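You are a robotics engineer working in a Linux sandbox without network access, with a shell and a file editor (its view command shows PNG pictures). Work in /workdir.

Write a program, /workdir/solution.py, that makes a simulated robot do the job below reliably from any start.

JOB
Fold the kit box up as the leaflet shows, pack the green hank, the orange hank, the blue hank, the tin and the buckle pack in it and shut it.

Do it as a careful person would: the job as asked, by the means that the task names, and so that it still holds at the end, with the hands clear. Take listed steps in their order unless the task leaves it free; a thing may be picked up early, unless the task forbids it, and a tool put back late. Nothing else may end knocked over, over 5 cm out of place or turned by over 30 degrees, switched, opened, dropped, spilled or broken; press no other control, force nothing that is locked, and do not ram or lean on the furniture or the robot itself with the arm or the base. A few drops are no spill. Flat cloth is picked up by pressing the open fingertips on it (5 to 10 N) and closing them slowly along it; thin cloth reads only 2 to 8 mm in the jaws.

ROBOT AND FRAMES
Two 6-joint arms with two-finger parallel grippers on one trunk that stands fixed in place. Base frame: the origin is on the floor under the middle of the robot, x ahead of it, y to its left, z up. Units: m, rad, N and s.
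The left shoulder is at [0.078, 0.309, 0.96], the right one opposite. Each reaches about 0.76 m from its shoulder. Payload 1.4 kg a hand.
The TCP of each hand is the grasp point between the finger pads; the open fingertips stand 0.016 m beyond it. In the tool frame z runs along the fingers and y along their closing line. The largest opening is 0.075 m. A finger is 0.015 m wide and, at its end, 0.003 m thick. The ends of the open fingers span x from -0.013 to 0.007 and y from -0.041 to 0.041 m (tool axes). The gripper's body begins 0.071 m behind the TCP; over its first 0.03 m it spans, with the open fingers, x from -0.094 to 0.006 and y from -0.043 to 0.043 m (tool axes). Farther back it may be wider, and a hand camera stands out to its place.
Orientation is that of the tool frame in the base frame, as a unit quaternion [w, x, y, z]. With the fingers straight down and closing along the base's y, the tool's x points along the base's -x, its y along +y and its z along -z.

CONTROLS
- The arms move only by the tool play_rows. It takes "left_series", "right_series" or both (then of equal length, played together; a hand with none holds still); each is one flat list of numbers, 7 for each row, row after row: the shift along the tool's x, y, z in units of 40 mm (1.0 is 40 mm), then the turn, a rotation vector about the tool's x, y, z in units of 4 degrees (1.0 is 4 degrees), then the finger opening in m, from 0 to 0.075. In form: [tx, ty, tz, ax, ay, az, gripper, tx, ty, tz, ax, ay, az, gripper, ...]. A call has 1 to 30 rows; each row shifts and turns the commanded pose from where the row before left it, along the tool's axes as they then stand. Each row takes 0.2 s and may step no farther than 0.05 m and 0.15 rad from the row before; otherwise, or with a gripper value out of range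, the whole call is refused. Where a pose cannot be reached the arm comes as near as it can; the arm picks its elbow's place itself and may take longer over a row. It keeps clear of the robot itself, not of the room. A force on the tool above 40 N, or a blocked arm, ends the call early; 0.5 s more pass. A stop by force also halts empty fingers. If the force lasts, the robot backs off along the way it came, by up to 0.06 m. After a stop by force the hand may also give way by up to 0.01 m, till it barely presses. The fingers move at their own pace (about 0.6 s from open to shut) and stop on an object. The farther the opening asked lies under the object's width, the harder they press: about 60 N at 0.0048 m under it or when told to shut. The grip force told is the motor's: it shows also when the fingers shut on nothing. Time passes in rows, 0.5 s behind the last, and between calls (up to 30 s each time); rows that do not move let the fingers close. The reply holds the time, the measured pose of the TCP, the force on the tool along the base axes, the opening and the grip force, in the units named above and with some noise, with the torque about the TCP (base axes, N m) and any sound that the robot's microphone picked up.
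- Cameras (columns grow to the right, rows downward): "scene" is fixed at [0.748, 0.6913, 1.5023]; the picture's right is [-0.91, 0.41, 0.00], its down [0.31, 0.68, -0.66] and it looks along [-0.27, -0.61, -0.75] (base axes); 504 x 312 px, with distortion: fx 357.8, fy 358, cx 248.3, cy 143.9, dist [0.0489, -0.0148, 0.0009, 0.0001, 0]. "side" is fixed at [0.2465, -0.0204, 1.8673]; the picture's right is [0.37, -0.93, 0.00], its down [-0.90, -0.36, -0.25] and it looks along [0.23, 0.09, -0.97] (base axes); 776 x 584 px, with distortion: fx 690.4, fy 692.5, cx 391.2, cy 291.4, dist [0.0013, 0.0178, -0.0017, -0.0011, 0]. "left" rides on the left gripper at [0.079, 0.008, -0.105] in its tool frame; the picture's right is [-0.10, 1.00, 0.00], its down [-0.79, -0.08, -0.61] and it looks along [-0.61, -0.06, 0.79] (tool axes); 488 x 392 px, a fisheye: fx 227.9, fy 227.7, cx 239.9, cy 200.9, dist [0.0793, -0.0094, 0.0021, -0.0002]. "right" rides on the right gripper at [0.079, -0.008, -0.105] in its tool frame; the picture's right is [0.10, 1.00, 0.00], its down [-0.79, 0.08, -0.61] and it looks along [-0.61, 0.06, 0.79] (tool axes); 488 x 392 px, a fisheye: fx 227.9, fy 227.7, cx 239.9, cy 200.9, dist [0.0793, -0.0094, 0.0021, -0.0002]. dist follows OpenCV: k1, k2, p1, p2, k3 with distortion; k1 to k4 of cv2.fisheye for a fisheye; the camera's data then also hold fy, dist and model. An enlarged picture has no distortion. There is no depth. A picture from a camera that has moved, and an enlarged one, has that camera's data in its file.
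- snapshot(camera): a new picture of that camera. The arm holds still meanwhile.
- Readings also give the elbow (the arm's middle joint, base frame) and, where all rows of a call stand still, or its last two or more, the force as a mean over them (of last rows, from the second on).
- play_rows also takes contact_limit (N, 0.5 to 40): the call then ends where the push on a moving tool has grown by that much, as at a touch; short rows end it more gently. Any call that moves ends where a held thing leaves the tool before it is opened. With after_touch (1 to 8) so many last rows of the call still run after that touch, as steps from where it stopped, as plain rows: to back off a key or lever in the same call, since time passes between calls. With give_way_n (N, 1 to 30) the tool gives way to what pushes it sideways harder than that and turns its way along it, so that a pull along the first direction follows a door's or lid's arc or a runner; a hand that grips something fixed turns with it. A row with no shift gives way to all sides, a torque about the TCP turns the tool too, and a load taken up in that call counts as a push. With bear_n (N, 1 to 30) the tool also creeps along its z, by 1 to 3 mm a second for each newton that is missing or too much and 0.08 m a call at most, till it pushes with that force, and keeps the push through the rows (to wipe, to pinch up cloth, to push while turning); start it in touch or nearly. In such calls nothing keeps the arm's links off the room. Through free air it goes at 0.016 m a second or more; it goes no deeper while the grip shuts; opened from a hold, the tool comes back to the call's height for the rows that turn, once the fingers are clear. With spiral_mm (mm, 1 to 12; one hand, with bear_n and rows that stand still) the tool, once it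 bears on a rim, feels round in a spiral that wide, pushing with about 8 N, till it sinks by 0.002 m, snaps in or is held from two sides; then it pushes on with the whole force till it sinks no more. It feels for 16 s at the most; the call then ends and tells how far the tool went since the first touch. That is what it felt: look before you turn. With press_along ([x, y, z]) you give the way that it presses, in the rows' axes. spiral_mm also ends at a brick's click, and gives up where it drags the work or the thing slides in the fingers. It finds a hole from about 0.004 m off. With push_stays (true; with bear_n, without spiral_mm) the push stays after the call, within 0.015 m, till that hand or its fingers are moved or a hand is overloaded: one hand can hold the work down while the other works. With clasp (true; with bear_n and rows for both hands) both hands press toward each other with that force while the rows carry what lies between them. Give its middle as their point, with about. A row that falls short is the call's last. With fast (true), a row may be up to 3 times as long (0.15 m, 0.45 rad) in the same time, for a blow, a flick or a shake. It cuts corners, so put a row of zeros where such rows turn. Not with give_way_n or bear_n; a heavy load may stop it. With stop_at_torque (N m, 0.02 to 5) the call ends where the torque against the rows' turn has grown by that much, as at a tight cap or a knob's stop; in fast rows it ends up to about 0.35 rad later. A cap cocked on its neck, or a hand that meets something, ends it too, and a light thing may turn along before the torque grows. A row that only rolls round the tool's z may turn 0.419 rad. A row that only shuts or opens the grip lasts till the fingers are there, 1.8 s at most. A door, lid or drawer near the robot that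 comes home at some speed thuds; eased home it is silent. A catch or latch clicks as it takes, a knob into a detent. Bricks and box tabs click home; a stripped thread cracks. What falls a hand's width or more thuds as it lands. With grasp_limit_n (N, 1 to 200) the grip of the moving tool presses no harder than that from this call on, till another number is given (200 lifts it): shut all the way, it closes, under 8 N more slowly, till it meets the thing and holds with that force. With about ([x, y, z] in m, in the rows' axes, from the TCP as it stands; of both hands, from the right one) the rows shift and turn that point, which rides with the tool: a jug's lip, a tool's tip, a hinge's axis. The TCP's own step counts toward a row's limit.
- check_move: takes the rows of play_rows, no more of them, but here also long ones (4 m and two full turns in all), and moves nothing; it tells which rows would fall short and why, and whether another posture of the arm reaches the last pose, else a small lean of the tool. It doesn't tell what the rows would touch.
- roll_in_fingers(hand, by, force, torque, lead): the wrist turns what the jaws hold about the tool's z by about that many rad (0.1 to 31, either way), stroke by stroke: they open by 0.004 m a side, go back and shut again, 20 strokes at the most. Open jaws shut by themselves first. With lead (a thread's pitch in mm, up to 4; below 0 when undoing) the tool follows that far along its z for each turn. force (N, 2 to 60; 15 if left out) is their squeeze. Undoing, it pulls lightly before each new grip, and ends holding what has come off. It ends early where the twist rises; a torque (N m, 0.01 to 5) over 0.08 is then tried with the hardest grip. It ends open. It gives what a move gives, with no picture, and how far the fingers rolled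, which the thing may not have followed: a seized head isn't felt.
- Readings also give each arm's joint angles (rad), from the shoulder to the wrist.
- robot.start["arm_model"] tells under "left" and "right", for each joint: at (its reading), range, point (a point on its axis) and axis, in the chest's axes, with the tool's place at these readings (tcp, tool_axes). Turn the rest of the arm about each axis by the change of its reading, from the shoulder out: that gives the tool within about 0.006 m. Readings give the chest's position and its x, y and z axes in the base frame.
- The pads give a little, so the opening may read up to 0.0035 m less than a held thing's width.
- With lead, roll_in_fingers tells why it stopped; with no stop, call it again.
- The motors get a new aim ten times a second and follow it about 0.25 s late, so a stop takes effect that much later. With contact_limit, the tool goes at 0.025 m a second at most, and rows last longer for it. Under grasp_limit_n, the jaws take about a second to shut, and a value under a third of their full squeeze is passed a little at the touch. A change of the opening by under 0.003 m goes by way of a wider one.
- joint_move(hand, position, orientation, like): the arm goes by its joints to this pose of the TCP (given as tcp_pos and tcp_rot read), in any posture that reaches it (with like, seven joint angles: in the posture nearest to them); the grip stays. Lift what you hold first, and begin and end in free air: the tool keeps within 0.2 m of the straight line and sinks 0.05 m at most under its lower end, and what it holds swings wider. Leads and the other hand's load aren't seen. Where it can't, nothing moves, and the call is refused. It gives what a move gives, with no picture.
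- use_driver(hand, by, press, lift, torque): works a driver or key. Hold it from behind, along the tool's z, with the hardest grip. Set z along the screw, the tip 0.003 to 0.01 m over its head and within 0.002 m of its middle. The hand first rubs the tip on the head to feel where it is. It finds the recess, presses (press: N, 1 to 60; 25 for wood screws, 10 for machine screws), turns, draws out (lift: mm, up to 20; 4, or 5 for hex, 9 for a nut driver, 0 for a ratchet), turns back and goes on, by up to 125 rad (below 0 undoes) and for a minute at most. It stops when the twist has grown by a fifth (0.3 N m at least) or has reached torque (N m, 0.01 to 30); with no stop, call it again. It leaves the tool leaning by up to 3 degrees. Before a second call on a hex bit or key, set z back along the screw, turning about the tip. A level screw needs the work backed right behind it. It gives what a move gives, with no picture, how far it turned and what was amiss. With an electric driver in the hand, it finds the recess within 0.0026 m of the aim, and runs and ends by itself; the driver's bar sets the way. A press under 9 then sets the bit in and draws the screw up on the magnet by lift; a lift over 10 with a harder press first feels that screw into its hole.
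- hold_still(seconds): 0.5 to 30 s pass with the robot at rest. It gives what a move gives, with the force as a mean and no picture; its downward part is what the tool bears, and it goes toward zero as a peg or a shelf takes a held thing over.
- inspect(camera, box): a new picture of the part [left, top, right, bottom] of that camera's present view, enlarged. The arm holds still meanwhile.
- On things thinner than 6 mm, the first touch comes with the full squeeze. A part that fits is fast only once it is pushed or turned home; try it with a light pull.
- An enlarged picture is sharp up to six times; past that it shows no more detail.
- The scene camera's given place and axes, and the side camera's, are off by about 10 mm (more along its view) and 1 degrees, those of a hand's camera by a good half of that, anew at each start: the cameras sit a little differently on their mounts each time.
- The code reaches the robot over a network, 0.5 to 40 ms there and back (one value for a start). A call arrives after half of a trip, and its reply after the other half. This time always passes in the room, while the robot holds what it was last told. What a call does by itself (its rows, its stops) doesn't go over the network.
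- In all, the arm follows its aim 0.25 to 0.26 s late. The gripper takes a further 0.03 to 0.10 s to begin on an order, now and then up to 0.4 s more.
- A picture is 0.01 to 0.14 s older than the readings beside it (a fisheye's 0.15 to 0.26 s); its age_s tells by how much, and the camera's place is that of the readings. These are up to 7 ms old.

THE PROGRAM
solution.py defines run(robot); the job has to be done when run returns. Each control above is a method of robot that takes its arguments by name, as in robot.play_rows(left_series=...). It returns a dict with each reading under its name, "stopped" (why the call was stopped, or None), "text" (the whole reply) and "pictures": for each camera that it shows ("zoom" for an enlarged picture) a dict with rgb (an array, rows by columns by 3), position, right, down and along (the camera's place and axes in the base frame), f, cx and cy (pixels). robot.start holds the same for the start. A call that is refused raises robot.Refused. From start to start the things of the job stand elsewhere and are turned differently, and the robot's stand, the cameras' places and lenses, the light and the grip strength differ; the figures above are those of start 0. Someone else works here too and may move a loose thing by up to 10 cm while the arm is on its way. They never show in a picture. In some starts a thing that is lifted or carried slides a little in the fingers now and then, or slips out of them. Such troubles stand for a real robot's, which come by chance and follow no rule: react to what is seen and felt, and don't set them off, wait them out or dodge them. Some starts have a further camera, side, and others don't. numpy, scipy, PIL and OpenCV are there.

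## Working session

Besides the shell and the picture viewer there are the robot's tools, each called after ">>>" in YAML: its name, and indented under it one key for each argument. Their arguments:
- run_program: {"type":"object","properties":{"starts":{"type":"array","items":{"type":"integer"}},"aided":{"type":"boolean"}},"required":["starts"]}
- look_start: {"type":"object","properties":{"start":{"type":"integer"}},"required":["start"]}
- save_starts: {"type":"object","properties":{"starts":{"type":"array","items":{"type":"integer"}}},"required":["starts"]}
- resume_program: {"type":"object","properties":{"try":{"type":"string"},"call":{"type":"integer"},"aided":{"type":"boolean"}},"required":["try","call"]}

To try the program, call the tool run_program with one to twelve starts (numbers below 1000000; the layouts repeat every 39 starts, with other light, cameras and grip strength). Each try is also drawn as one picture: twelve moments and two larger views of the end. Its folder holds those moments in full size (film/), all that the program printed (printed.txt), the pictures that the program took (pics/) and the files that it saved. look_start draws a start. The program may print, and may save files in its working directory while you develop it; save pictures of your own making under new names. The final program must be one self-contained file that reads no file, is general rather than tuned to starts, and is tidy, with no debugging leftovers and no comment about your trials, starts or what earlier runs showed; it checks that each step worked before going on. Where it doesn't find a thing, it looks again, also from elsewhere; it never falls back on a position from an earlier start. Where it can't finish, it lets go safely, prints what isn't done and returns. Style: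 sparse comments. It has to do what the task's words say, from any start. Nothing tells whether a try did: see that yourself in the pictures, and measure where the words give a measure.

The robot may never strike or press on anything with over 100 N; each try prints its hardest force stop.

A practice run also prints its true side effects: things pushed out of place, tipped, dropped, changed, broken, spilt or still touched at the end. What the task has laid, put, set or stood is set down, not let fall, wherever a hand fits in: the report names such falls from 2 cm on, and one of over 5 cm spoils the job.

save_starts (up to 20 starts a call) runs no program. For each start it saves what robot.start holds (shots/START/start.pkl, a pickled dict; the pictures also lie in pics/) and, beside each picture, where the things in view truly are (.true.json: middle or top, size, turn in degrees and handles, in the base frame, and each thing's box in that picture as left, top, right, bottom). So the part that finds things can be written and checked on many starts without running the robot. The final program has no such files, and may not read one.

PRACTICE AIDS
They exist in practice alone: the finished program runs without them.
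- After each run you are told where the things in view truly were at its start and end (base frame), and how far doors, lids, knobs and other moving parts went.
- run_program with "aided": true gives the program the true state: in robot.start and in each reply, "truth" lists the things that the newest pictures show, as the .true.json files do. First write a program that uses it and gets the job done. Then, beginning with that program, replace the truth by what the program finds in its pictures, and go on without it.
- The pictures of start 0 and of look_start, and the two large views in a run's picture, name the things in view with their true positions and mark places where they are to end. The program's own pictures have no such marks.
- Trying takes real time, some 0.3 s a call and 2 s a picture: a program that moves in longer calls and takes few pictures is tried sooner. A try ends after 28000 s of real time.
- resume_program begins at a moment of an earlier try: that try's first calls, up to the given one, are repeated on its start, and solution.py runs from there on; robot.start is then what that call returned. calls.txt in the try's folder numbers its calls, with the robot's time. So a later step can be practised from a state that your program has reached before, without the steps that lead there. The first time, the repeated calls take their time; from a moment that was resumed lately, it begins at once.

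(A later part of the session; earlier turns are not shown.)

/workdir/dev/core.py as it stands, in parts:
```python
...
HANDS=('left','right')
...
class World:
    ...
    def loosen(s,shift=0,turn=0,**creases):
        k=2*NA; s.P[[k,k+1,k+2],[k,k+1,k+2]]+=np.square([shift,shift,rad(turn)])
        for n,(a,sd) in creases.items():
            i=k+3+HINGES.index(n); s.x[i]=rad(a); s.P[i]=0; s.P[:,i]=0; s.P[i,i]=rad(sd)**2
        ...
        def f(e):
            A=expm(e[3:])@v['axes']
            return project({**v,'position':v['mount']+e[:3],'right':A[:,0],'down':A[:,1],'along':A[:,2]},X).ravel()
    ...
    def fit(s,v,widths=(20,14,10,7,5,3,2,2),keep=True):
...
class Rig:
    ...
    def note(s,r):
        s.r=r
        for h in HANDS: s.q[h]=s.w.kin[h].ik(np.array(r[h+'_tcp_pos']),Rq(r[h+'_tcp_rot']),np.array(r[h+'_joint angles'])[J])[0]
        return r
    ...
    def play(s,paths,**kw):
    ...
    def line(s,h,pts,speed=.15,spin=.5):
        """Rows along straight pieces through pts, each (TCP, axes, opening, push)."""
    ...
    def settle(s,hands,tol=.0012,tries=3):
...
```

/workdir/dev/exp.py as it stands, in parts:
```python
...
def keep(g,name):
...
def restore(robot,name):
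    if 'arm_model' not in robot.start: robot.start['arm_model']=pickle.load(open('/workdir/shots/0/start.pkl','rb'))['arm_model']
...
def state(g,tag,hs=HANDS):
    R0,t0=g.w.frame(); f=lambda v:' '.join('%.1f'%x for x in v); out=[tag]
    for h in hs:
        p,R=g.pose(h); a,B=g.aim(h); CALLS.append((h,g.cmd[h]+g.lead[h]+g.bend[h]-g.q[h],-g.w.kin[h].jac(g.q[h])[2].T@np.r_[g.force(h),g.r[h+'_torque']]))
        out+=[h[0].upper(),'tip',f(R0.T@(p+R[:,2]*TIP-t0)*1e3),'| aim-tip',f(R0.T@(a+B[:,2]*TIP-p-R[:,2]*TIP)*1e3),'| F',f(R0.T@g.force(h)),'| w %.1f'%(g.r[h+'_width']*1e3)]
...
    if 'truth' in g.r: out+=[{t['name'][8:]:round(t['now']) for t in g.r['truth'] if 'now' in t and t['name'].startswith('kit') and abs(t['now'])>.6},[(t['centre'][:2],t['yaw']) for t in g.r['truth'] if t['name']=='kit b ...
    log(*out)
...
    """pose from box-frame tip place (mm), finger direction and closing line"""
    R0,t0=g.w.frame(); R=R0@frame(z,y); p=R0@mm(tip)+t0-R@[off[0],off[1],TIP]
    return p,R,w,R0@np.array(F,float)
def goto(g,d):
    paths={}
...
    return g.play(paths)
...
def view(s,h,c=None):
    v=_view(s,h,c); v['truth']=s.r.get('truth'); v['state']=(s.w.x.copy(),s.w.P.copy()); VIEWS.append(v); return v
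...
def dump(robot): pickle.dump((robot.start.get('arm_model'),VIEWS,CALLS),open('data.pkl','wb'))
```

```bash
cd /workdir && cat dev/model.py dev/core.py
```

```text
from base import *
TH=.003
def mm(a): return np.array(a,float)/1000
def both(a): return a+[(-x,y) for x,y in a[::-1]]
def flip(a,sx,sy=1): return [(x*sx,y*sy) for x,y in a]
SIDE=[(101.5,-79),(154.5,-79),(154.5,79),(101.5,79)]
EAR=[(105,78.3),(153,78.3),(153,118.5),(143,138.2),(105,138.2)]
WING=[(97,141.3),(106,143),(115.2,149),(124.5,159.5),(133.3,173.5),(142,190.8),(142,263.9),(97,281)]
PANELS={'base':(None,None,None,both([(101.5,-81.5),(101.5,81.5)])),
 'front':('base',(0,-81.5),(-1,0),both([(103,-135.5),(103,-81.5)])),
 'top':('front',(0,-134.5),(-1,0),both([(98.6,-141.4),(98.8,-134.5)])),
 'inner':('top',(0,-141.4),(-1,0),both([(39,-193),(41,-196),(71,-196),(73,-193),(96,-193),(98.6,-141.4)])),
 'back':('base',(0,81.5),(1,0),both([(101.5,81.5),(101.5,135.5)])),
 'lid':('back',(0,134.5),(1,0),both([(98,134.5),(98,289)])),
 'flap':('lid',(0,287.6),(1,0),both([(92.6,287.6),(80.6,333)]))}
for s,n in((1,'R'),(-1,'L')):
    PANELS['side'+n]=('base',(s*101.5,0),(0,-s),flip(SIDE,s))
    PANELS['earF'+n]=('side'+n,(0,-78.3),(-1,0),flip(EAR,s,-1))
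    PANELS['earB'+n]=('side'+n,(0,78.3),(1,0),flip(EAR,s))
    PANELS['wing'+n]=('lid',(s*97,0),(0,-s),flip(WING,s))
HALF=[(0,-193),(39,-193),(41,-196),(71,-196),(73,-193),(96,-193),(98.8,-135.5),(103,-135.5),None,(105,-138.2),(143,-138.2),(153,-118.5),(153,-79),(154.5,-79),(154.5,79),(153,79),(153,118.5),(143,138.2),(105,138.2),None,(98,141.5)]+WING[1:-1]+[(98,280.6),(98,289),(92.2,289),(80.6,333),(0,333)]
def outline(step=.006):
    P=[];N=[]
    for s in(1,-1):
        for a,b in zip(HALF,HALF[1:]):
            if a is None or b is None: continue
            a,b=mm(a),mm(b); L=np.linalg.norm(b-a)
            if L<.008: continue
            n=max(1,int(L/step)); d=(b-a)/L
            for t in (np.arange(n)+.5)/n:
                p=a+(b-a)*(.5+(t-.5)*(1-.003/L)); P.append([s*p[0],p[1],TH]); N.append([s*d[1],-d[0],0])
    return np.array(P),np.array(N)
def poses(ang):
    T={}
    for n,(par,piv,ax,_) in PANELS.items():
        if par is None: T[n]=(np.eye(3),np.zeros(3)); continue
        R,t=T[par]; E=expm(np.array([*ax,0.])*rad(ang.get(n,0))); p=np.r_[mm(piv),TH/2]
        T[n]=(R@E,t+R@(p-E@p))
    return T
def polys(ang,z=TH/2):
    T=poses(ang)
    return {n:np.c_[mm(v[3]),np.full(len(v[3]),z)]@T[n][0].T+T[n][1] for n,v in PANELS.items()}
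def draw(c,R,t,ang,im=None,col=(0,255,0),k=1):
    im=cv2.resize(c['rgb'],None,fx=k,fy=k,interpolation=cv2.INTER_CUBIC) if im is None else im
    for n,P in polys(ang).items():
        Q=np.concatenate([np.linspace(a,b,8) for a,b in zip(P,np.roll(P,-1,0))])
        u=(project(c,Q@R.T+t)+.5)*k-.5
        cv2.polylines(im,[np.round(u*16).clip(-1e6,1e6).astype(np.int32)],True,col,1,cv2.LINE_AA,4)
    return im
def sample(im,u):
    u=u.astype(np.float32); return cv2.remap(im,u[...,0],u[...,1],cv2.INTER_LINEAR,borderMode=cv2.BORDER_CONSTANT,borderValue=0)
def white(c):
    im=c['rgb'].astype(np.float32); s=im.sum(2)+1; sat=(im.max(2)-im.min(2))/s*3
    m=(sat<.22)&(s>np.percentile(s,70))
    w=np.median(im[m],0) if m.sum()>50 else np.ones(3)*200
    return im/w.astype(np.float32)
def fitflat(c,R,t,widths=(25,12,6,3,2)):
    im=white(c); br=im[...,0]-im[...,2]; lum=im.mean(2); P,N=outline()
    for w in widths:
        X=P@R.T+t; u=project(c,X); tn=project(c,X+np.cross([0,0,1],N)@R.T*.001)-u; n=project(c,X+N@R.T*.001)-u
        tn/=np.linalg.norm(tn,axis=1)[:,None]; m=np.c_[tn[:,1],-tn[:,0]]; n=m*np.sign((m*n).sum(1))[:,None]
        s=np.arange(-w-4,w+4.01,.5); U=u[:,None]+s[None,:,None]*n[:,None]
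        B=sample(br,U); L=sample(lum,U); Bs=cv2.GaussianBlur(B,(9,1),1.6)
        g=Bs[:,:-4]-Bs[:,4:]; g=g[:,6:-6]; k=g.argmax(1); i=np.arange(len(u)); k1=k.clip(1,g.shape[1]-2)
        a,b,d=g[i,k1-1],g[i,k1],g[i,k1+1]; off=s[k1+8]+.5*np.clip(.5*(a-d)/(a-2*b+d-1e-9),-1,1)
        ok=(b>.06)&(k==k1)&(L[i,(k1+15).clip(0,len(s)-1)]>.45)&(L[i,k1+1]>.25)&(Bs[i,k1+1]>.12)
        if ok.sum()<20: return R,t,0,9
        tgt=u+off[:,None]*n
        for _ in range(4):
            X=P[ok]@R.T+t; u0=project(c,X); r=((tgt[ok]-u0)*n[ok]).sum(1); cen=c['position']
            Jm=np.stack([((project(c,X+d)-u0)*n[ok]).sum(1)/1e-4 for d in [*np.eye(3)*1e-4]+[np.cross(e*1e-4,X-cen) for e in np.eye(3)]],1)
            W=1/(1+(r/(w*.3))**2)
            d=np.linalg.solve(Jm.T@(Jm*W[:,None])+np.diag([1/.02**2]*3+[1/.1**2]*3)*w,Jm.T@(W*r))
            E=expm(d[3:]); R=E@R; t=E@(t-cen)+cen+d[:3]
    return R,t,int((abs(r)<1).sum()),float(np.median(abs(r)))
from model import *
TABLE=.74; TIP=.016; OPEN=.075
HANDS=('left','right')
HINGES=[n for n in PANELS if n!='base']
NA=22
STIFF=np.array([80,80,80,10,10,10.])
LAG=np.array([.005,.014,.009,.006,.008,.008])
def skew(v): return np.array([[0,-v[2],v[1]],[v[2],0,-v[0]],[-v[1],v[0],0]])
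def inside(poly,p,tol=0):
    a=poly; b=np.roll(poly,-1,0); d=b-a; d=d/np.linalg.norm(d,axis=1)[:,None]
    s=np.sign(np.sum(a[:,0]*b[:,1]-a[:,1]*b[:,0]))
    return (s*(d[:,0]*(p[:,None,1]-a[:,1])-d[:,1]*(p[:,None,0]-a[:,0]))>-tol).all(1)
HULL={n:cv2.convexHull(np.array(v[3],np.float32))[:,0].astype(float)/1000 for n,v in PANELS.items()}
def rims(step=.006):
    out={}
    for n,(par,piv,ax,poly) in PANELS.items():
        A=mm(poly); B=np.roll(A,-1,0); s=np.sign(np.sum(A[:,0]*B[:,1]-A[:,1]*B[:,0])); rows=[]
        for a,b in zip(A,B):
            L=np.linalg.norm(b-a)
            if L<.008: continue
            k=max(1,int(L/step)); d=(b-a)/L
            rows+=[[*(a+(b-a)*(.5+(t-.5)*(1-.004/L))),s*d[1],-s*d[0]] for t in (np.arange(k)+.5)/k]
        if rows: out[n]=np.array(rows)
    return out
RIMS=rims()
def cast(T,eye,X):
    """Nearest panel on the rays from eye through X, and its distance as a share of the way to X."""
    best=np.full(len(X),np.inf); who=np.full(len(X),-1)
    for i,(n,(R,t)) in enumerate(T.items()):
        e=R.T@(eye-t); D=(X-eye)@R
        for z in(0,TH):
            s=(z-e[2])/(D[:,2]+1e-12); hit=(s>0)&(s<best)&inside(HULL[n],e[:2]+s[:,None]*D[:,:2])
            best[hit]=s[hit]; who[hit]=i
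    return who,best
class World:
    """Kalman filter over both arms' errors, the box's place and its creases."""
    def __init__(s,start):
        s.kin={h:Kin(start['arm_model'][h]) for h in HANDS}
        arm=[.01,.012,.012,.04,.04,.04]+list(rad([.08,.1,.4,.7]))+[.0015]*3+[.008,.014,.004]+[.004,.004,.006]+[.011]*3
        s.P=np.diag(np.square(arm*2+[1,1,3]+[1e-3]*len(HINGES))); s.x=np.zeros(len(s.P))
        s.box=slice(2*NA,None)
    def err(s,h,x=None): k=HANDS.index(h)*NA; return (s.x if x is None else x)[k:k+NA]
    def tool(s,h,q,e=None,jac=False):
        K=s.kin[h]; e=s.err(h) if e is None else e
        p,R,P,A=K.fk(q,True)
        c=np.array([(P[1]+P[2])/2,(P[2]+P[3])/2,P[4],P[5],p+R@[-.04,0,-.09]]); m=np.array([1.4,1,.45,.4,.7])*9.81
        tau=np.array([A[j]@np.cross(m[j-1:]@(c[j-1:]-P[j]),[0,0,-1]) for j in(1,2,3,4)])
        d=e[:6].copy(); d[1:5]+=e[6:10]*tau
        p,R,Jm=K.jac(q+d); E=expm(e[13:16]); p=P[0]+E@(p-P[0])+e[10:13]; R=E@R
        if not jac: return p,R
        return p,R,np.hstack([Jm,Jm[:,1:5]*tau,np.block([[np.eye(3),-skew(p-P[0])],[np.zeros((3,3)),np.eye(3)]])])
    def joints(s,h,p,R,q,n=40):
        K=s.kin[h]; q=np.array(q,float)
        for _ in range(n):
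            a,B,Jm=s.tool(h,q,jac=True); Jm=Jm[:,:6].copy(); e=np.r_[p-a,.2*logm(R@B.T)]
            if np.linalg.norm(e)<1e-4: break
            Jm[3:]*=.2; d=Jm.T@np.linalg.solve(Jm@Jm.T+1e-4*np.eye(6),e)
            q=np.clip(q+d*min(1,.5/np.abs(d).max()),K.lim[:,0]+.02,K.lim[:,1]-.02)
        return q,np.linalg.norm(e)
    def camera(s,v,x=None):
        """The picture's camera at its true place, and how that place moves with the arm's errors."""
        h=v['hand']; e=s.err(h,x); p,R,Jm=s.tool(h,v['q'],e[:],True)
        pos=p+R@(v['mount']+e[16:19]); A=R@expm(e[19:22])@v['axes']
        H=np.zeros((6,len(s.x))); k=HANDS.index(h)*NA
        Jm[:3]-=skew(pos-p)@Jm[3:]; H[:,k:k+16]=Jm; H[:3,k+16:k+19]=R; H[3:,k+19:k+22]=R
        return {**v,'position':pos,'right':A[:,0],'down':A[:,1],'along':A[:,2]},H
    def frame(s,b=None):
        b=s.x[s.box] if b is None else b
        return Rz(b[2]),np.array([b[0],b[1],TABLE])
    def angles(s,b=None):
        b=s.x[s.box] if b is None else b
        return dict(zip(HINGES,deg(b[3:])))
    def panels(s,b=None):
        R,t=s.frame(b); return {n:(R@A,R@a+t) for n,(A,a) in poses(s.angles(b)).items()}
    def loosen(s,shift=0,turn=0,**creases):
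        k=2*NA; s.P[[k,k+1,k+2],[k,k+1,k+2]]+=np.square([shift,shift,rad(turn)])
        for n,(a,sd) in creases.items():
            i=k+3+HINGES.index(n); s.x[i]=rad(a); s.P[i]=0; s.P[:,i]=0; s.P[i,i]=rad(sd)**2
    def tips(s,v,U):
        h=v['hand']; k=HANDS.index(h)*NA+16; X=np.array([[.0057,-.0395,TIP],[.0057,.0395,TIP]])
        def f(e):
            A=expm(e[3:])@v['axes']
            return project({**v,'position':v['mount']+e[:3],'right':A[:,0],'down':A[:,1],'along':A[:,2]},X).ravel()
        x0=s.x.copy()
        for _ in range(3):
            e=s.x[k:k+6]; H=np.zeros((4,len(s.x))); H[:,k:k+6]=np.array([(f(e+d)-f(e))/1e-5 for d in np.eye(6)*1e-5]).T
            G=s.P@H.T@np.linalg.inv(H@s.P@H.T+np.eye(4)*.4**2); s.x=x0+G@(U.ravel()-f(e)+H@(s.x-x0))
        s.P-=G@H@s.P
    def edges(s,c,b):
        """Card edges that stand against the background in this view."""
        T=s.panels(b); eye=c['position']; X=[];D=[];O=[];own=[]
        for i,(n,(R,t)) in enumerate(T.items()):
            if n not in RIMS: continue
            r=RIMS[n]; e=R.T@(eye-t); z=np.where((((e[:2]-r[:,:2])*r[:,2:]).sum(1)>0)==(e[2]>TH/2),0,TH)
            X.append(np.c_[r[:,:2],z]@R.T+t); D.append(np.c_[-r[:,3],r[:,2],0*z]@R.T)
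            O.append(np.c_[r[:,2:],(z-TH/2)/TH]@R.T); own+=[i]*len(z)
        X,D,O=map(np.vstack,(X,D,O)); own=np.array(own); ray=X-eye; dist=np.linalg.norm(ray,axis=1)[:,None]
        N=np.cross(D,ray); N/=np.linalg.norm(N,axis=1)[:,None]+1e-12; N*=np.sign((N*O).sum(1))[:,None]
        free=(cast(T,eye,X+N*dist*.003)[0]<0)&(cast(T,eye,X+N*dist*.022)[0]<0)
        u=project(c,X); H,W=c['rgb'].shape[:2]
        ok=free&(u[:,0]>4)&(u[:,0]<W-5)&(u[:,1]>4)&(u[:,1]<H-5)&(ray@c['along']>.2*dist[:,0])
        return X[ok],D[ok],N[ok],own[ok]
    def motion(s,X,own,b):
        """How points on the panels move with the box's place and creases."""
        T=s.panels(b); M=np.zeros((len(X),3,len(b))); M[:,0,0]=M[:,1,1]=1; M[:,:,2]=np.cross([0,0,1],X-T['base'][1])
        for i,n in enumerate(PANELS):
            m=own==i
            while n!='base' and m.any():
                par,piv,ax,_=PANELS[n]; R,t=T[par]
                M[m,:,3+HINGES.index(n)]=np.cross(R@[*ax,0],X[m]-R@np.r_[mm(piv),TH/2]-t); n=par
        return M
    def fit(s,v,widths=(20,14,10,7,5,3,2,2),keep=True):
        im=white(v); br=im[...,0]-im[...,2]; lum=im.mean(2); nb=len(s.x)-2*NA
        c0,Hc=s.camera(v); H=np.vstack([Hc,np.eye(len(s.x))[s.box]]); b0=s.x[s.box].copy()
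        S=H@s.P@H.T+np.diag(np.square([.0006]*3+[.0025]*3+[1e-5]*nb)); Si=np.linalg.inv(S); d=np.zeros(6+nb)
        for w in widths:
            E=expm(d[3:6]); c={**c0,'position':c0['position']+d[:3],**{k:E@c0[k] for k in('right','down','along')}}; b=b0+d[6:]
            X,D,N,own=s.edges(c,b)
            if len(X)<10: return 0,0,c
            u=project(c,X); G=np.stack([(project(c,X+e)-u)/1e-4 for e in np.eye(3)*1e-4],2)
            tn=np.einsum('nij,nj->ni',G,D); tn/=np.linalg.norm(tn,axis=1)[:,None]+1e-9; n=np.c_[tn[:,1],-tn[:,0]]
            g=np.einsum('ni,nij->nj',n,G); sg=np.sign((g*N).sum(1))[:,None]; n*=sg; g*=sg
            Jm=np.c_[-g,-np.cross(X-c['position'],g),np.einsum('nj,njk->nk',g,s.motion(X,own,b))]
            o=np.arange(-w-4,w+4.01,.5); U=u[:,None]+o[None,:,None]*n[:,None]
            B=cv2.GaussianBlur(sample(br,U),(9,1),1.6); L=sample(lum,U)
            gr=(B[:,:-4]-B[:,4:])[:,6:-6]; gr=gr*((L[:,15:-1]>.45)&(B[:,1:-15]>.1)&(B[:,15:-1]<.6*B[:,1:-15]))+1e-6
            k=(gr*(1-.3*(o[8:-8]/w)**2)).argmax(1); i=np.arange(len(u)); k1=k.clip(1,gr.shape[1]-2)
            a0,a1,a2=gr[i,k1-1],gr[i,k1],gr[i,k1+1]; off=o[k1+8]+.5*np.clip(.5*(a0-a2)/(a0-2*a1+a2-1e-9),-1,1)
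            ok=(a1>.04)&(k==k1); step=np.zeros(len(d))
            for _ in range(4):
                r=off-Jm@step; W=ok/(1+(r/(w*.3))**2)/(.5*w)**2
                info=Jm.T@(Jm*W[:,None]); step=np.linalg.solve(info+Si,Jm.T@(W*off)-Si@d)
            d+=step
        good=int((ok&(abs(r)<1)).sum()); seen=int((L.min(1)>.3).sum()); s.last=(d,S,np.linalg.inv(info+Si),u,ok&(abs(r)<1))
        if keep and good>25:
            G=s.P@H.T@Si; s.x=s.x+G@d; s.P=s.P-G@(S-np.linalg.inv(info+Si))@G.T; s.P=(s.P+s.P.T)/2
        return good,seen,c
def apexes(v):
    X=np.array([[.0057,-.0395,TIP],[.0057,.0395,TIP]]); A=v['axes']
    U=project({**v,'position':v['mount'],'right':A[:,0],'down':A[:,1],'along':A[:,2]},X); out=[]
    g=v['rgb'].astype(np.float32).max(2)
    for u in U:
        x0,y0=int(u[0]),int(u[1]); w=cv2.resize(g[y0-30:y0+45,x0-30:x0+31],None,fx=4,fy=4,interpolation=cv2.INTER_CUBIC)
        th=(np.percentile(w[-60:],20)+np.percentile(w[:120],30))/2
        n,l=cv2.connectedComponents((w<th).astype(np.uint8)); low=l[-8:][l[-8:]>0]
        if not len(low): return None
        ys,xs=np.nonzero(l==np.bincount(low).argmax()); top=ys.min()
        if top<8 or np.ptp(xs[ys<top+16])>48: return None
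        out.append([(xs[ys<top+8].mean()+.5)/4+x0-30.5,top/4+y0-30.5])
    out=np.array(out); d=out-U
    return out if abs(d[0,1]-d[1,1])<4.5 and abs(d[0,0]-d[1,0])<18 else None
class Rig:
    def __init__(s,robot):
        s.robot=robot; s.w=World(robot.start); s.q={}; s.r=None; s.note(robot.start)
        s.cmd={h:s.q[h].copy() for h in HANDS}; s.lead={h:np.zeros(6) for h in HANDS}; s.bend={h:np.zeros(6) for h in HANDS}; s.push={h:np.zeros(3) for h in HANDS}; s.grip={h:min(OPEN,robot.start[h+'_width']) for h in HANDS}
    def note(s,r):
        s.r=r
        for h in HANDS: s.q[h]=s.w.kin[h].ik(np.array(r[h+'_tcp_pos']),Rq(r[h+'_tcp_rot']),np.array(r[h+'_joint angles'])[J])[0]
        return r
    def pose(s,h): return s.w.tool(h,s.q[h])
    def aim(s,h): return s.w.tool(h,s.cmd[h])
    def force(s,h): return np.array(s.r[h+'_contact_force'])
    def view(s,h,c=None):
        c=s.robot.snapshot(camera=h)['pictures'][h] if c is None else c
        p,R=s.w.kin[h].fk(s.q[h]); A=np.c_[c['right'],c['down'],c['along']]
        return {**c,'hand':h,'q':s.q[h].copy(),'mount':R.T@(c['position']-p),'axes':R.T@A}
    def sent(s,h): return s.w.kin[h].fk(s.cmd[h]+s.lead[h]+s.bend[h])
    def play(s,paths,**kw):
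        n=max(len(v) for v in paths.values()); paths={h:list(v)+[v[-1]]*(n-len(v)) for h,v in paths.items()}
        for k in range(0,n,30):
            args={}
            for h,v in paths.items():
                p,R=s.sent(h); rows=[]
                for q,w,*f in v[k:k+30]:
                    s.lead[h]=np.clip(s.lead[h]+3*(q-s.cmd[h]),-LAG,LAG); s.cmd[h]=q; s.grip[h]=w
                    s.push[h]=f[0] if f else np.zeros(3); _,B,Jm=s.w.kin[h].jac(q)
                    s.bend[h]=Jm.T@np.r_[s.push[h],np.cross(B[:,2]*TIP,s.push[h])]/STIFF
                    a,B=s.sent(h); rows+=[*(R.T@(a-p)/.04),*(logm(R.T@B)/rad(4)),float(np.clip(w,0,OPEN))]; p,R=a,B
                args[h+'_series']=[round(float(x),5) for x in rows]
            r=s.note(s.robot.play_rows(**args,**kw))
            if r['stopped']:
                for h in paths: s.cmd[h]=s.q[h].copy(); s.lead[h]=np.zeros(6); s.bend[h]=np.zeros(6); s.push[h]=np.zeros(3)
                return r['stopped']
    def line(s,h,pts,speed=.15,spin=.5):
        """Rows along straight pieces through pts, each (TCP, axes, opening, push)."""
        q=s.cmd[h]; p,R=s.aim(h); w=s.grip[h]; f=s.push[h]; out=[]
        for a,B,g,*F in pts:
            g=w if g is None else g; F=F[0] if F else np.zeros(3); rv=logm(B@R.T)
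            n=int(np.ceil(max(np.linalg.norm(a-p)/speed/.2,np.linalg.norm(rv)/spin/.2,abs(g-w)/.03,np.linalg.norm(F-f)/4,.01)))
            for t in np.arange(1,n+1)/n:
                q,e=s.w.joints(h,p+(a-p)*t,expm(rv*t)@R,q); out.append((q,w+(g-w)*t,f+(F-f)*t))
                if e>.003: raise ValueError(f'out of reach {h} {p+(a-p)*t} {e:.4f} {q}')
            p,R,w,f=a,B,g,F
        return out
    def settle(s,hands,tol=.0012,tries=3):
        for _ in range(tries):
            args={}
            for h in hands:
                K=s.w.kin[h]; (a,A),(b,B)=K.fk(s.cmd[h]),K.fk(s.q[h])
                if np.linalg.norm(a-b)<tol: continue
                e=s.cmd[h]-s.q[h]; old=s.lead[h]; p,R=s.sent(h)
                s.lead[h]=np.where(abs(e)<.0012,old,np.where(e*old>0,old+.8*e,np.sign(e)*LAG*.8)).clip(-2*LAG,2*LAG)
                a,B=s.sent(h)
                args[h+'_series']=[round(float(x),5) for x in(*(R.T@(a-p)/.04),*(logm(R.T@B)/rad(4)),s.grip[h])]
            if not args: return
            s.note(s.robot.play_rows(**args))
    def swing(s,h,q1,w=None,q0=None):
        q0=s.cmd[h] if q0 is None else q0; K=s.w.kin[h]; w=s.grip[h] if w is None else w
        for n in range(1,80):
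            Q=[q0+(q1-q0)*t for t in np.arange(n+1)/n]; F=[K.fk(q) for q in Q]
            if all(np.linalg.norm(a[0]-b[0])<.038 and np.linalg.norm(logm(a[1].T@b[1]))<.115 for a,b in zip(F,F[1:])): break
        return [(q,w) for q in Q[1:]]
```

```bash
cd /workdir && cat dev/exp.py solution.py dev/last.py
```

```text
from core import *
LOG=open('log.txt','a') if 'runs' in os.getcwd() else None
def log(*a): print(*a,file=LOG,flush=True)
DOWN=frame([0,0,-1],[0,1,0])
def show(g,v,name,k=1):
    c=g.w.camera(v)[0]; save(name,draw(c,*g.w.frame(),g.w.angles(),k=k))
def calib(g,b):
    w=g.w; w.x[2*NA:2*NA+3]=b; w.P[2*NA:2*NA+3,2*NA:2*NA+3]=np.diag([.01,.01,.03])**2
    R0,t0=w.frame()
    for k,(p,yaw,pitch,roll) in enumerate([([.36,.2,.95],.6,0,0),([.46,.17,.86],0,.5,.3),([.42,.16,.84],1.3,.1,-.3)]):
        paths={}
        for h,sg in zip(HANDS,(1,-1)):
            R=Rz(-sg*yaw)@expm([sg*roll,-pitch,0])@DOWN; q,e=w.joints(h,np.array(p)*[1,sg,1]+[0,.03,0],R,g.cmd[h]); paths[h]=g.swing(h,q,OPEN); paths[h]+=paths[h][-1:]*2
        g.play(paths)
        for h in HANDS:
            v=g.view(h); U=apexes(v)
            if U is not None: w.tips(v,U)
            w.fit(v,(30,24,18,14,10,7,5,3,2,2))
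    for h in HANDS: log(h,deg(w.err(h)[:6]),w.err(h)[16:19])
def keep(g,name):
    pickle.dump((g.w.x,g.w.P,g.cmd,g.lead,g.bend,g.push,g.grip,g.w.kin),open(name,'wb'))
def restore(robot,name):
    if 'arm_model' not in robot.start: robot.start['arm_model']=pickle.load(open('/workdir/shots/0/start.pkl','rb'))['arm_model']
    g=Rig(robot); g.w.x,g.w.P,g.cmd,g.lead,g.bend,g.push,g.grip,g.w.kin=pickle.load(open(name,'rb')); return g
def state(g,tag,hs=HANDS):
    R0,t0=g.w.frame(); f=lambda v:' '.join('%.1f'%x for x in v); out=[tag]
    for h in hs:
        p,R=g.pose(h); a,B=g.aim(h); CALLS.append((h,g.cmd[h]+g.lead[h]+g.bend[h]-g.q[h],-g.w.kin[h].jac(g.q[h])[2].T@np.r_[g.force(h),g.r[h+'_torque']]))
        out+=[h[0].upper(),'tip',f(R0.T@(p+R[:,2]*TIP-t0)*1e3),'| aim-tip',f(R0.T@(a+B[:,2]*TIP-p-R[:,2]*TIP)*1e3),'| F',f(R0.T@g.force(h)),'| w %.1f'%(g.r[h+'_width']*1e3)]
    out+=[g.r['stopped'] or '']+[l for l in g.r['text'].split('\n') if 'sound' in l or 'hear' in l or 'short' in l]
    if 'truth' in g.r: out+=[{t['name'][8:]:round(t['now']) for t in g.r['truth'] if 'now' in t and t['name'].startswith('kit') and abs(t['now'])>.6},[(t['centre'][:2],t['yaw']) for t in g.r['truth'] if t['name']=='kit box']]
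    log(*out)
def at(g,tip,z,y,w=None,F=(0,0,0),off=(0,0)):
    """pose from box-frame tip place (mm), finger direction and closing line"""
    R0,t0=g.w.frame(); R=R0@frame(z,y); p=R0@mm(tip)+t0-R@[off[0],off[1],TIP]
    return p,R,w,R0@np.array(F,float)
def goto(g,d):
    paths={}
    for h,(p,R,w,_) in d.items():
        q,e=g.w.joints(h,p,R,g.cmd[h]); assert e<.002,(h,e,q); paths[h]=g.swing(h,q,w)
    return g.play(paths)
VIEWS=[]; CALLS=[]
_view=Rig.view
def view(s,h,c=None):
    v=_view(s,h,c); v['truth']=s.r.get('truth'); v['state']=(s.w.x.copy(),s.w.P.copy()); VIEWS.append(v); return v
Rig.view=view
def dump(robot): pickle.dump((robot.start.get('arm_model'),VIEWS,CALLS),open('data.pkl','wb'))
import sys; sys.path.insert(0,'/workdir/dev')
from exp import *
def run(robot):
    g=Rig(robot); calib(g,[.477,-.028,rad(5)]); keep(g,'cal.pkl')
    zl,yl=[0.2,-.6,-1],[1,0,0]
    zr,yr=[0,.15,-1],[-1,0,0]
    def go(tag,*pts,v=.03,pic=True,F=(0,0,0)):
        g.play({'right':g.line('right',[at(g,P,zr,yr,0,F) for P in pts],v)})
        if pic: g.view('right')
        state(g,tag,['right'])
    goto(g,{'left':at(g,[0,125,30],zl,yl,0),'right':at(g,[-166,-30,30],zr,yr,0)})
    g.settle(HANDS)
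    for h in HANDS: g.w.fit(g.view(h))
    g.play({'left':g.line('left',[at(g,[0,125,5],zl,yl,0),at(g,[0,125,5],zl,yl,0,(0,0,-12))],.05),'right':g.line('right',[at(g,[-162,-30,10],zr,yr,0)],.05)}); state(g,'press')
    g.w.loosen(.003,1); g.w.fit(g.view('right'))
    go('touch',[-161,-30,1],pic=False,F=(0,0,-1))
    go('edge',[-157,-30,1.5],F=(5,0,0))
    for a in (10,20,35,50,70,90,110,125):
        r=55.5; c,s_=np.cos(rad(a)),np.sin(rad(a))
        if a<60: go('arc%d'%a,[-101.5-r*c-1,-30,1+r*s_],F=(4*c+s_,0,c-4*s_))
        else: go('arc%d'%a,[-101.5-r*c-2,-30,min(42,r*s_-8)])
    go('off',[-130,-30,45],[-150,-60,100],v=.05)
    for k in range(2):
        g.note(robot.hold_still(seconds=5)); g.view('right'); state(g,'wait',['right'])
    keep(g,'end.pkl'); dump(robot)
    D=np.array([c[1] for c in CALLS]); T=np.array([c[2] for c in CALLS]); log('K',(D*T).sum(0)/(D*D).sum(0))
import sys,glob,os; sys.path.insert(0,'/workdir/dev')
from base import *
d=sorted(glob.glob('/workdir/runs/*'))[-1]; print(d)
if os.path.exists(d+'/log.txt'): print(open(d+'/log.txt').read()[-9000:])
a=sys.argv[1:]; f=[x for x in sorted(glob.glob(d+'/pics/*.png')) if '/000_' not in x]
if a: f=eval('f[%s]'%a[0])
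sheet([cv2.imread(x)[...,::-1] for x in f],int(a[1]) if len(a)>1 else 4,'/workdir/pics/a.png',float(a[2]) if len(a)>2 else 1)
```

View /workdir/start0/pics/000_side.png

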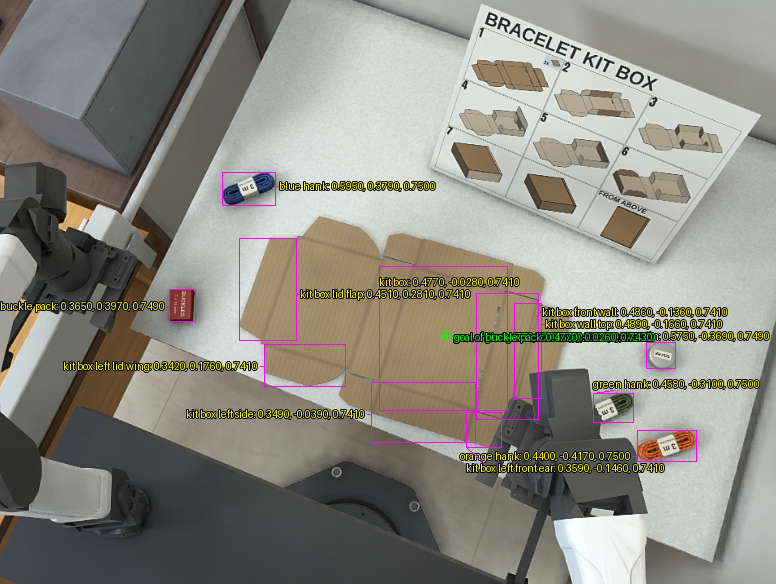

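```bash
cd /workdir && ls runs/010_start0 runs/010_start0/film && cat runs/010_start0/log.txt && cat shots/0/pics/000_side.true.json | head -c 6000; ls shots/0 shots/0/pics
```

```text
runs/010_start0:
cal.pkl
calls.txt
data.pkl
end.pkl
film
film.png
log.txt
pics
printed.txt
solution.py

runs/010_start0/film:
00_0s.png
01_5s.png
02_5s.png
03_11s.png
04_17s.png
05_22s.png
06_22s.png
07_30s.png
08_35s.png
09_41s.png
10_41s.png
11_41s.png
left [-0.7047  0.0347 -0.4092  0.1982  1.3553  1.7144] [0.0012 0.0005 0.0008]
right [ 0.6306 -0.2398  0.0155 -3.4077  0.9718  3.4657] [-0.0021 -0.0008 -0.0024]
press L tip -5.1 127.1 3.8 | aim-tip 5.1 -2.1 1.2 | F 0.5 -0.1 13.9 | w 0.0 R tip -162.8 -30.6 9.7 | aim-tip 0.8 0.5 0.3 | F -2.9 -1.2 0.5 | w 0.3  {} [([0.477, -0.028], 5.0)]
touch R tip -162.0 -30.5 1.2 | aim-tip 1.1 0.4 -0.2 | F -4.5 -1.8 3.1 | w 0.3  {} [([0.477, -0.028], 5.0)]
edge R tip -149.2 -31.5 3.4 | aim-tip -7.8 1.5 -1.9 | F -9.4 -4.3 0.8 | w 0.3  {'left side': 1} [([0.482, -0.027], 6.0)]
arc10 R tip -149.0 -31.3 8.2 | aim-tip -8.3 1.3 2.4 | F -4.5 -0.4 -4.2 | w 0.3  {'back wall': 1, 'left side': 2, 'left back ear': 1, 'right back ear': 1} [([0.482, -0.027], 6.0)]
arc20 R tip -148.6 -30.8 16.8 | aim-tip -6.1 0.8 3.2 | F -4.6 0.2 -3.9 | w 0.3  {'back wall': 2, 'left side': 4, 'lid': 2, 'left back ear': 2, 'right back ear': 2} [([0.482, -0.027], 6.0)]
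arc35 R tip -148.3 -30.2 27.0 | aim-tip 0.3 0.2 5.9 | F -4.7 -0.4 -4.1 | w 0.3  {'back wall': 3, 'left side': 4, 'lid': 5, 'left back ear': 3, 'right back ear': 3} [([0.482, -0.026], 6.0)]
arc50 R tip -121.8 -24.8 42.5 | aim-tip -16.3 -5.2 1.0 | F -1.0 0.5 -1.8 | w 0.3  {'left side': 1, 'left back ear': 1, 'right back ear': 1} [([0.487, -0.028], 8.0)]
arc70 R tip -123.4 -30.8 41.2 | aim-tip 0.9 0.8 0.9 | F -4.0 -1.1 0.9 | w 0.3  {'left side': 1, 'left back ear': 1, 'right back ear': 1} [([0.487, -0.028], 8.0)]
arc90 R tip -103.6 -31.2 40.4 | aim-tip 0.0 1.2 1.7 | F -8.0 -4.2 0.8 | w 0.3  {'left side': 1, 'left back ear': 1, 'right back ear': 1} [([0.487, -0.028], 8.0)]
arc110 R tip -86.0 -30.7 41.8 | aim-tip 1.4 0.7 0.2 | F -5.2 -1.7 0.5 | w 0.3  {'left side': 1, 'left back ear': 1, 'right back ear': 1} [([0.487, -0.028], 8.0)]
arc125 R tip -72.3 -31.1 36.8 | aim-tip 0.6 1.0 0.7 | F -6.0 -2.2 1.1 | w 0.3  {'left side': 1, 'left back ear': 1, 'right back ear': 1} [([0.487, -0.028], 8.0)]
off R tip -150.6 -60.2 98.9 | aim-tip 0.6 0.2 1.1 | F 3.2 2.7 -0.3 | w 0.3  {'left back ear': 1, 'left side': 1, 'right back ear': 1} [([0.487, -0.028], 8.0)]
wait R tip -150.8 -60.6 98.8 | aim-tip 0.8 0.6 1.2 | F 2.8 2.1 -0.5 | w 0.3  {'left back ear': 1, 'left side': 1, 'right back ear': 1} [([0.487, -0.028], 8.0)]
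wait R tip -151.0 -60.7 98.8 | aim-tip 1.0 0.7 1.2 | F 2.7 2.3 0.2 | w 0.3  {'left back ear': 1, 'left side': 1, 'right back ear': 1} [([0.487, -0.028], 8.0)]
K [ 52.477   53.8783 105.9657  17.6092  13.3028  12.6829]
{"time_s": 0.0, "things": [{"name": "kit box", "centre": [0.477, -0.028, 0.741], "size": [0.203, 0.163, 0.003], "yaw": 5.0, "tilt": 0, "foot_top_z": [0.74, 0.743], "box": [379, 266, 507, 410]}, {"name": "green hank", "centre": [0.458, -0.31, 0.75], "size": [0.093, 0.028, 0.02], "yaw": 135.0, "tilt": 0, "foot_top_z": [0.74, 0.76], "box": [593, 393, 633, 422]}, {"name": "kit box inside", "top": [0.477, -0.026, 0.743], "size": [0.176, 0.126], "yaw": 5.0}, {"name": "orange hank", "centre": [0.44, -0.417, 0.75], "size": [0.093, 0.028, 0.02], "yaw": 129.0, "tilt": 0, "foot_top_z": [0.74, 0.76], "box": [637, 430, 696, 461]}, {"name": "blue hank", "centre": [0.595, 0.379, 0.75], "size": [0.093, 0.028, 0.02], "yaw": 136.0, "tilt": 0, "foot_top_z": [0.74, 0.76], "box": [222, 172, 275, 205]}, {"name": "tin", "centre": [0.575, -0.369, 0.749], "size": [0.041, 0.041, 0.018], "yaw": -84.0, "tilt": 0, "foot_top_z": [0.74, 0.758], "box": [646, 342, 675, 368]}, {"name": "buckle pack", "centre": [0.365, 0.397, 0.749], "size": [0.052, 0.036, 0.018], "yaw": -157.0, "tilt": 0, "foot_top_z": [0.74, 0.758], "box": [169, 289, 195, 321]}, {"name": "cord end fuser plug", "centre": [0.38, 0.553, 0.83], "size": [0.036, 0.04, 0.043], "yaw": 180.0, "tilt": 90, "foot_top_z": [0.81, 0.85]}, {"name": "charging pad plug", "centre": [0.1, 0.553, 0.83], "size": [0.036, 0.04, 0.043], "yaw": 180.0, "tilt": 90, "foot_top_z": [0.81, 0.85]}, {"name": "kit box left front ear", "centre": [0.359, -0.146, 0.741], "handles": [[0.371, -0.168, 0.741]], "moves": "turns", "axis": [-1.0, -0.09, 0.0], "pivot":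 [0.356, -0.117, 0.741], "now": -0.0, "shut_open": [90.0, 0.0], "box": [466, 412, 501, 447]}, {"name": "cord end fuser cord", "centre": [0.379, 0.641, 0.76], "corners": [[0.381, 0.563, 0.779], [0.381, 0.563, 0.786], [0.36, 0.74, 0.77], [0.36, 0.74, 0.77]], "top_z": 0.8}, {"name": "kit box lid flap", "centre": [0.451, 0.281, 0.741], "handles": [[0.449, 0.295, 0.741]], "moves": "turns", "axis": [1.0, 0.09, 0.0], "pivot": [0.452, 0.258, 0.741], "now": 0.0, "shut_open": [90.0, 0.0], "box": [239, 238, 296, 340]}, {"name": "kit box left side", "centre": [0.349, -0.039, 0.741], "moves": "turns", "axis": [-0.09, 1.0, 0.0], "pivot": [0.376, -0.037, 0.741], "now": 0.0, "shut_open": [90.0, 0.0], "box": [371, 382, 475, 442]}, {"name": "kit box left lid wing", "centre": [0.342, 0.176, 0.741], "handles": [[0.324, 0.187, 0.741]], "moves": "turns", "axis": [-0.09, 1.0, 0.0], "pivot": [0.362, 0.174, 0.741], "now": 0.0, "shut_open": [90.0, 0.0], "box": [264, 344, 345, 386]}, {"name": "kit box wall top", "centre": [0.489, -0.166, 0.741], "moves": "turns", "axis": [-1.0, -0.09, 0.0], "pivot": [0.489, -0.162, 0.741], "now": -0.0, "shut_open": [90.0, 0.0], "box": [514, 303, 541, 398]}, {"name": "kit box front wall", "centre": [0.486, -0.136, 0.741], "moves": "turns", "axis": [-1.0, -0.09, 0.0], "pivot": [0.484, -0.109, 0.741], "now": -0.0, "shut_open": [90.0, 0.0], "box": [476, 293, 538, 419]}]}shots/0:
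pics
start.pkl

shots/0/pics:
000_left.json
000_left.png
000_left.true.json
000_right.json
000_right.png
000_right.true.json
000_scene.json
000_scene.png
000_scene.true.json
000_side.json
000_side.png
000_side.true.json
```

```bash
cd /workdir && cat runs/010_start0/calls.txt | cut -c1-120 | head -20
cat > solution.py <<'E'
import sys; sys.path.insert(0,'/workdir/dev')
from exp import *
def run(robot):
    g=restore(robot,'/workdir/runs/010_start0/cal.pkl')
    zl,yl=[0.1,-.7,-1],[0,1,0]
    zr,yr=[0,.15,-1],[-1,0,0]
    def go(tag,*pts,v=.03,pic=False,F=(0,0,0)):
        g.play({'right':g.line('right',[at(g,P,zr,yr,0,F) for P in pts],v)})
        if pic: g.view('right')
        state(g,tag,['right'])
    goto(g,{'left':at(g,[0,45,30],zl,yl,0),'right':at(g,[-166,-30,30],zr,yr,0)})
    g.settle(HANDS)
    for h in HANDS: g.w.fit(g.view(h))
    g.play({'left':g.line('left',[at(g,[0,45,5],zl,yl,0),at(g,[0,45,5],zl,yl,0,(0,0,-18))],.05),'right':g.line('right',[at(g,[-162,-30,10],zr,yr,0)],.05)}); state(g,'press')
    g.w.loosen(.003,1); g.w.fit(g.view('right'))
    go('touch',[-161,-30,1],F=(0,0,-1))
    go('edge',[-157,-30,1.5],F=(3,0,0))
    for a in (10,20,35,50,70,90,110,125):
        r=55.5; c,s_=np.cos(rad(a)),np.sin(rad(a))
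        if a<60: go('arc%d'%a,[-101.5-r*c-1,-30,1+r*s_],F=(3*c+s_,0,c-3*s_),pic=a>30)
        else: go('arc%d'%a,[-101.5-r*c-2,-30,min(42,r*s_-8)],pic=a>100)
    go('off',[-130,-30,45],[-150,-60,100],v=.05)
    for k in range(2):
        g.note(robot.hold_still(seconds=5)); g.view('right'); state(g,'wait',['right'])
    keep(g,'end.pkl'); dump(robot)
E
```

```text
1 2.4 s play_rows
2 2.4 s snapshot
3 2.5 s snapshot
4 5.1 s play_rows
5 5.1 s snapshot
6 5.3 s snapshot
7 9.4 s play_rows
8 9.4 s snapshot
9 9.5 s snapshot
10 11.5 s play_rows
11 12.2 s play_rows
12 12.9 s play_rows
13 13.7 s play_rows
14 13.7 s snapshot
15 13.8 s snapshot
16 15.7 s play_rows
17 15.7 s snapshot
18 16.7 s play_rows
19 17.6 s play_rows
20 17.6 s snapshot
```

>>> resume_program:
  try: "010_start0"
  call: 9
  aided: true

```text
start 0: the program ran to its end; ended at 42 s after 27 calls; force stops 0; side effects: kit is still touched; picture: runs/011_start0/film.png
truly, at the start (base frame, m): kit box middle [0.477, -0.028, 0.741], turned 5.0 degrees; green hank middle [0.458, -0.31, 0.75], turned 135.0 degrees; kit box inside top [0.477, -0.026, 0.743], turned 5.0 degrees; orange hank middle [0.44, -0.417, 0.75], turned 129.0 degrees; blue hank middle [0.595, 0.379, 0.75], turned 136.0 degrees; tin middle [0.575, -0.369, 0.749], turned -84.0 degrees; buckle pack middle [0.365, 0.397, 0.749], turned -157.0 degrees; cord end fuser plug middle [0.38, 0.553, 0.83], turned 180.0 degrees; charging pad plug middle [0.1, 0.553, 0.83], turned 180.0 degrees; kit box left front ear middle [0.359, -0.146, 0.741], turned to -0.0 degrees (shut 90.0, open 0.0); cord end fuser cord middle [0.379, 0.641, 0.76]; kit box lid flap middle [0.451, 0.281, 0.741], turned to 0.0 degrees (shut 90.0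, open 0.0); kit box left side middle [0.349, -0.039, 0.741], turned to 0.0 degrees (shut 90.0, open 0.0); kit box left lid wing middle [0.342, 0.176, 0.741], turned to 0.0 degrees (shut 90.0, open 0.0); kit box wall top middle [0.489, -0.166, 0.741], turned to -0.0 degrees (shut 90.0, open 0.0); kit box front wall middle [0.486, -0.136, 0.741], turned to -0.0 degrees (shut 90.0, open 0.0)
truly, at the end (base frame, m): kit box middle [0.477, -0.028, 0.741], turned 5.0 degrees; green hank middle [0.458, -0.31, 0.75], turned 135.0 degrees; kit box inside top [0.477, -0.026, 0.743], turned 5.0 degrees; orange hank middle [0.44, -0.417, 0.75], turned 129.0 degrees; blue hank middle [0.595, 0.379, 0.75], turned 136.0 degrees; tin middle [0.575, -0.369, 0.749], turned -84.0 degrees; buckle pack middle [0.365, 0.397, 0.749], turned -157.0 degrees; kit box back wall middle [0.468, 0.08, 0.741], turned to 0.1 degrees (shut 90.0, open 0.0); kit box left front ear middle [0.359, -0.146, 0.742], turned to -0.0 degrees (shut 90.0, open 0.0); kit box left side middle [0.349, -0.039, 0.742], turned to 0.9 degrees (shut 90.0, open 0.0); kit box left back ear middle [0.34, 0.068, 0.742], turned to 0.0 degrees (shut 90.0, open 0.0); kit box right back ear middle [0.595, 0.09, 0.742], turned to 0.1 degrees (shut 90.0, open 0.0); kit box right side middle [0.605, -0.017, 0.742], turned to 0.1 degrees (shut 90.0, open 0.0); kit box lid middle [0.459, 0.182, 0.742], turned to -0.1 degrees (shut 90.0, open 0.0); kit box front wall middle [0.486, -0.136, 0.742], turned to 0.0 degrees (shut 90.0, open 0.0); kit box left lid wing middle [0.342, 0.176, 0.742], turned to 0.0 degrees (shut 90.0, open 0.0)
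truly, parts that move: kit box left front ear turns from 90 (shut) to 0 (open) degrees: -0 at the start, -0 to -0 on the way, -0 at the end; kit box lid flap turns from 90 (shut) to 0 (open) degrees: 0 at the start, 0 to 0 on the way, 0 at the end; kit box left side turns from 90 (shut) to 0 (open) degrees: 0 at the start, 0 to 0.9 on the way, 0.9 at the end; kit box left lid wing turns from 90 (shut) to 0 (open) degrees: 0 at the start, 0 to 0 on the way, 0 at the end; kit box wall top turns from 90 (shut) to 0 (open) degrees: -0 at the start, -0 to -0 on the way, -0 at the end; kit box front wall turns from 90 (shut) to 0 (open) degrees: -0 at the start, -0 to -0 on the way, 0 at the end; kit box lid turns from 90 (shut) to 0 (open) degrees: 0 at the start, -0.1 to 0 on the way, -0.1 at the end; kit box inner wall turns from 90 (shut) to 0 (open) degrees: -0 at the start, -0 to -0 on the way, -0 at the end
```

```bash
cd /workdir && python3 dev/last.py '[2:]' 4 .8
```

```text
/workdir/runs/011_start0
press L tip -5.2 49.3 -0.3 | aim-tip 5.2 -4.3 5.3 | F -0.9 0.9 20.5 | w 0.1 R tip -162.7 -30.0 10.2 | aim-tip 0.7 -0.0 -0.2 | F -3.0 -2.1 0.7 | w 0.0  {} [([0.477, -0.028], 5.0)]
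touch R tip -161.3 -29.3 0.9 | aim-tip 0.4 -0.8 0.1 | F -3.2 -1.1 5.9 | w 0.0  {} [([0.477, -0.028], 5.0)]
edge R tip -155.0 -27.6 1.5 | aim-tip -2.0 -2.4 0.1 | F -9.7 -3.0 2.9 | w 0.0  {} [([0.477, -0.028], 5.0)]
arc10 R tip -146.0 -25.0 10.1 | aim-tip -11.3 -5.0 0.6 | F -0.8 1.6 -3.2 | w 0.0  {'left side': 1} [([0.477, -0.028], 5.0)]
arc20 R tip -131.2 -21.1 24.8 | aim-tip -23.5 -8.9 -4.8 | F -1.1 0.3 -1.9 | w 0.0  {'left side': 1} [([0.477, -0.028], 5.0)]
arc35 R tip -126.3 -23.4 36.8 | aim-tip -21.7 -6.6 -4.0 | F -0.6 0.6 -3.1 | w 0.0  {'left side': 1} [([0.477, -0.028], 5.0)]
arc50 R tip -117.7 -25.1 47.1 | aim-tip -20.5 -4.9 -3.5 | F -3.2 -1.5 -0.8 | w 0.0  {'left side': 1} [([0.477, -0.028], 5.0)]
arc70 R tip -123.1 -31.0 41.1 | aim-tip 0.6 0.9 0.9 | F 0.2 1.5 -1.0 | w 0.0  {'left side': 1} [([0.477, -0.028], 5.0)]
arc90 R tip -104.2 -31.1 40.9 | aim-tip 0.7 1.1 1.1 | F -8.4 -4.0 1.1 | w 0.0  {'left side': 1} [([0.477, -0.028], 5.0)]
arc110 R tip -85.8 -30.5 41.1 | aim-tip 1.3 0.5 0.9 | F -5.5 -1.8 0.2 | w 0.0  {'left side': 1} [([0.477, -0.028], 5.0)]
arc125 R tip -72.0 -31.9 36.8 | aim-tip 0.3 1.9 0.7 | F -4.1 -2.2 0.2 | w 0.0  {'left side': 1} [([0.477, -0.028], 5.0)]
off R tip -150.2 -59.6 99.1 | aim-tip 0.2 -0.4 0.9 | F 2.9 2.0 -0.1 | w 0.0  {'left side': 1} [([0.477, -0.028], 5.0)]
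wait R tip -150.5 -60.1 99.1 | aim-tip 0.5 0.1 0.9 | F 2.2 2.2 -0.6 | w 0.0  {'left side': 1} [([0.477, -0.028], 5.0)]
wait R tip -150.7 -60.3 99.3 | aim-tip 0.7 0.3 0.7 | F 2.2 2.2 -0.5 | w 0.0  {'left side': 1} [([0.477, -0.028], 5.0)]
Traceback (most recent call last):
  File "/workdir/dev/last.py", line 6, in <module>
    if a: f=eval('f[%s]'%a[0])
            ~~~~^^^^^^^^^^^^^^
  File "<string>", line 1
    f[[2:]]
        ^
SyntaxError: invalid syntax
```

```bash
cd /workdir && cat > solution.py <<'E'
import sys; sys.path.insert(0,'/workdir/dev')
from exp import *
def run(robot):
    g=restore(robot,'/workdir/runs/010_start0/cal.pkl')
    zl,yl=[0.1,-.7,-1],[0,1,0]
    zr,yr=[.25,0,-1],[-1,0,0]; off=(0,.0375)
    def go(tag,*pts,v=.03,pic=False,F=(0,0,0)):
        g.play({'right':g.line('right',[at(g,P,zr,yr,OPEN,F,off) for P in pts],v)})
        if pic: g.view('right')
        state(g,tag,['right'],off)
    goto(g,{'left':at(g,[0,45,30],zl,yl,0),'right':at(g,[-162,-30,30],zr,yr,OPEN,off=off)})
    g.settle(HANDS)
    for h in HANDS: g.w.fit(g.view(h))
    g.play({'left':g.line('left',[at(g,[0,45,5],zl,yl,0),at(g,[0,45,5],zl,yl,0,(0,0,-18))],.05),'right':g.line('right',[at(g,[-160,-30,10],zr,yr,OPEN,off=off)],.05)}); state(g,'press')
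    g.w.loosen(.003,1); g.w.fit(g.view('right'))
    go('touch',[-158,-30,1],F=(0,0,-1))
    go('edge',[-155,-30,1],F=(4,0,0),pic=True)
    for a in (5,10,15,20,30,40,50):
        r=53; c,s_=np.cos(rad(a)),np.sin(rad(a))
        go('arc%d'%a,[-101.5-r*c,-30,1+r*s_],F=(4*c+s_,0,c-4*s_),pic=a in(20,50))
    go('off',[-150,-30,55],[-165,-30,55],v=.05,pic=True)
    for k in range(2):
        g.note(robot.hold_still(seconds=3)); state(g,'wait',['right'])
    keep(g,'end.pkl'); dump(robot)
E
python3 - <<'E'
import re
p='/workdir/dev/exp.py'; s=open(p).read()
s=s.replace("def state(g,tag,hs=HANDS):","def state(g,tag,hs=HANDS,off=(0,0)):\n    o=np.array([*off,TIP])")
s=s.replace("f(R0.T@(p+R[:,2]*TIP-t0)*1e3),'| aim-tip',f(R0.T@(a+B[:,2]*TIP-p-R[:,2]*TIP)*1e3)","f(R0.T@(p+R@o-t0)*1e3),'| aim-tip',f(R0.T@(a+B@o-p-R@o)*1e3)")
open(p,'w').write(s)
E
```

```text
(no output)
```

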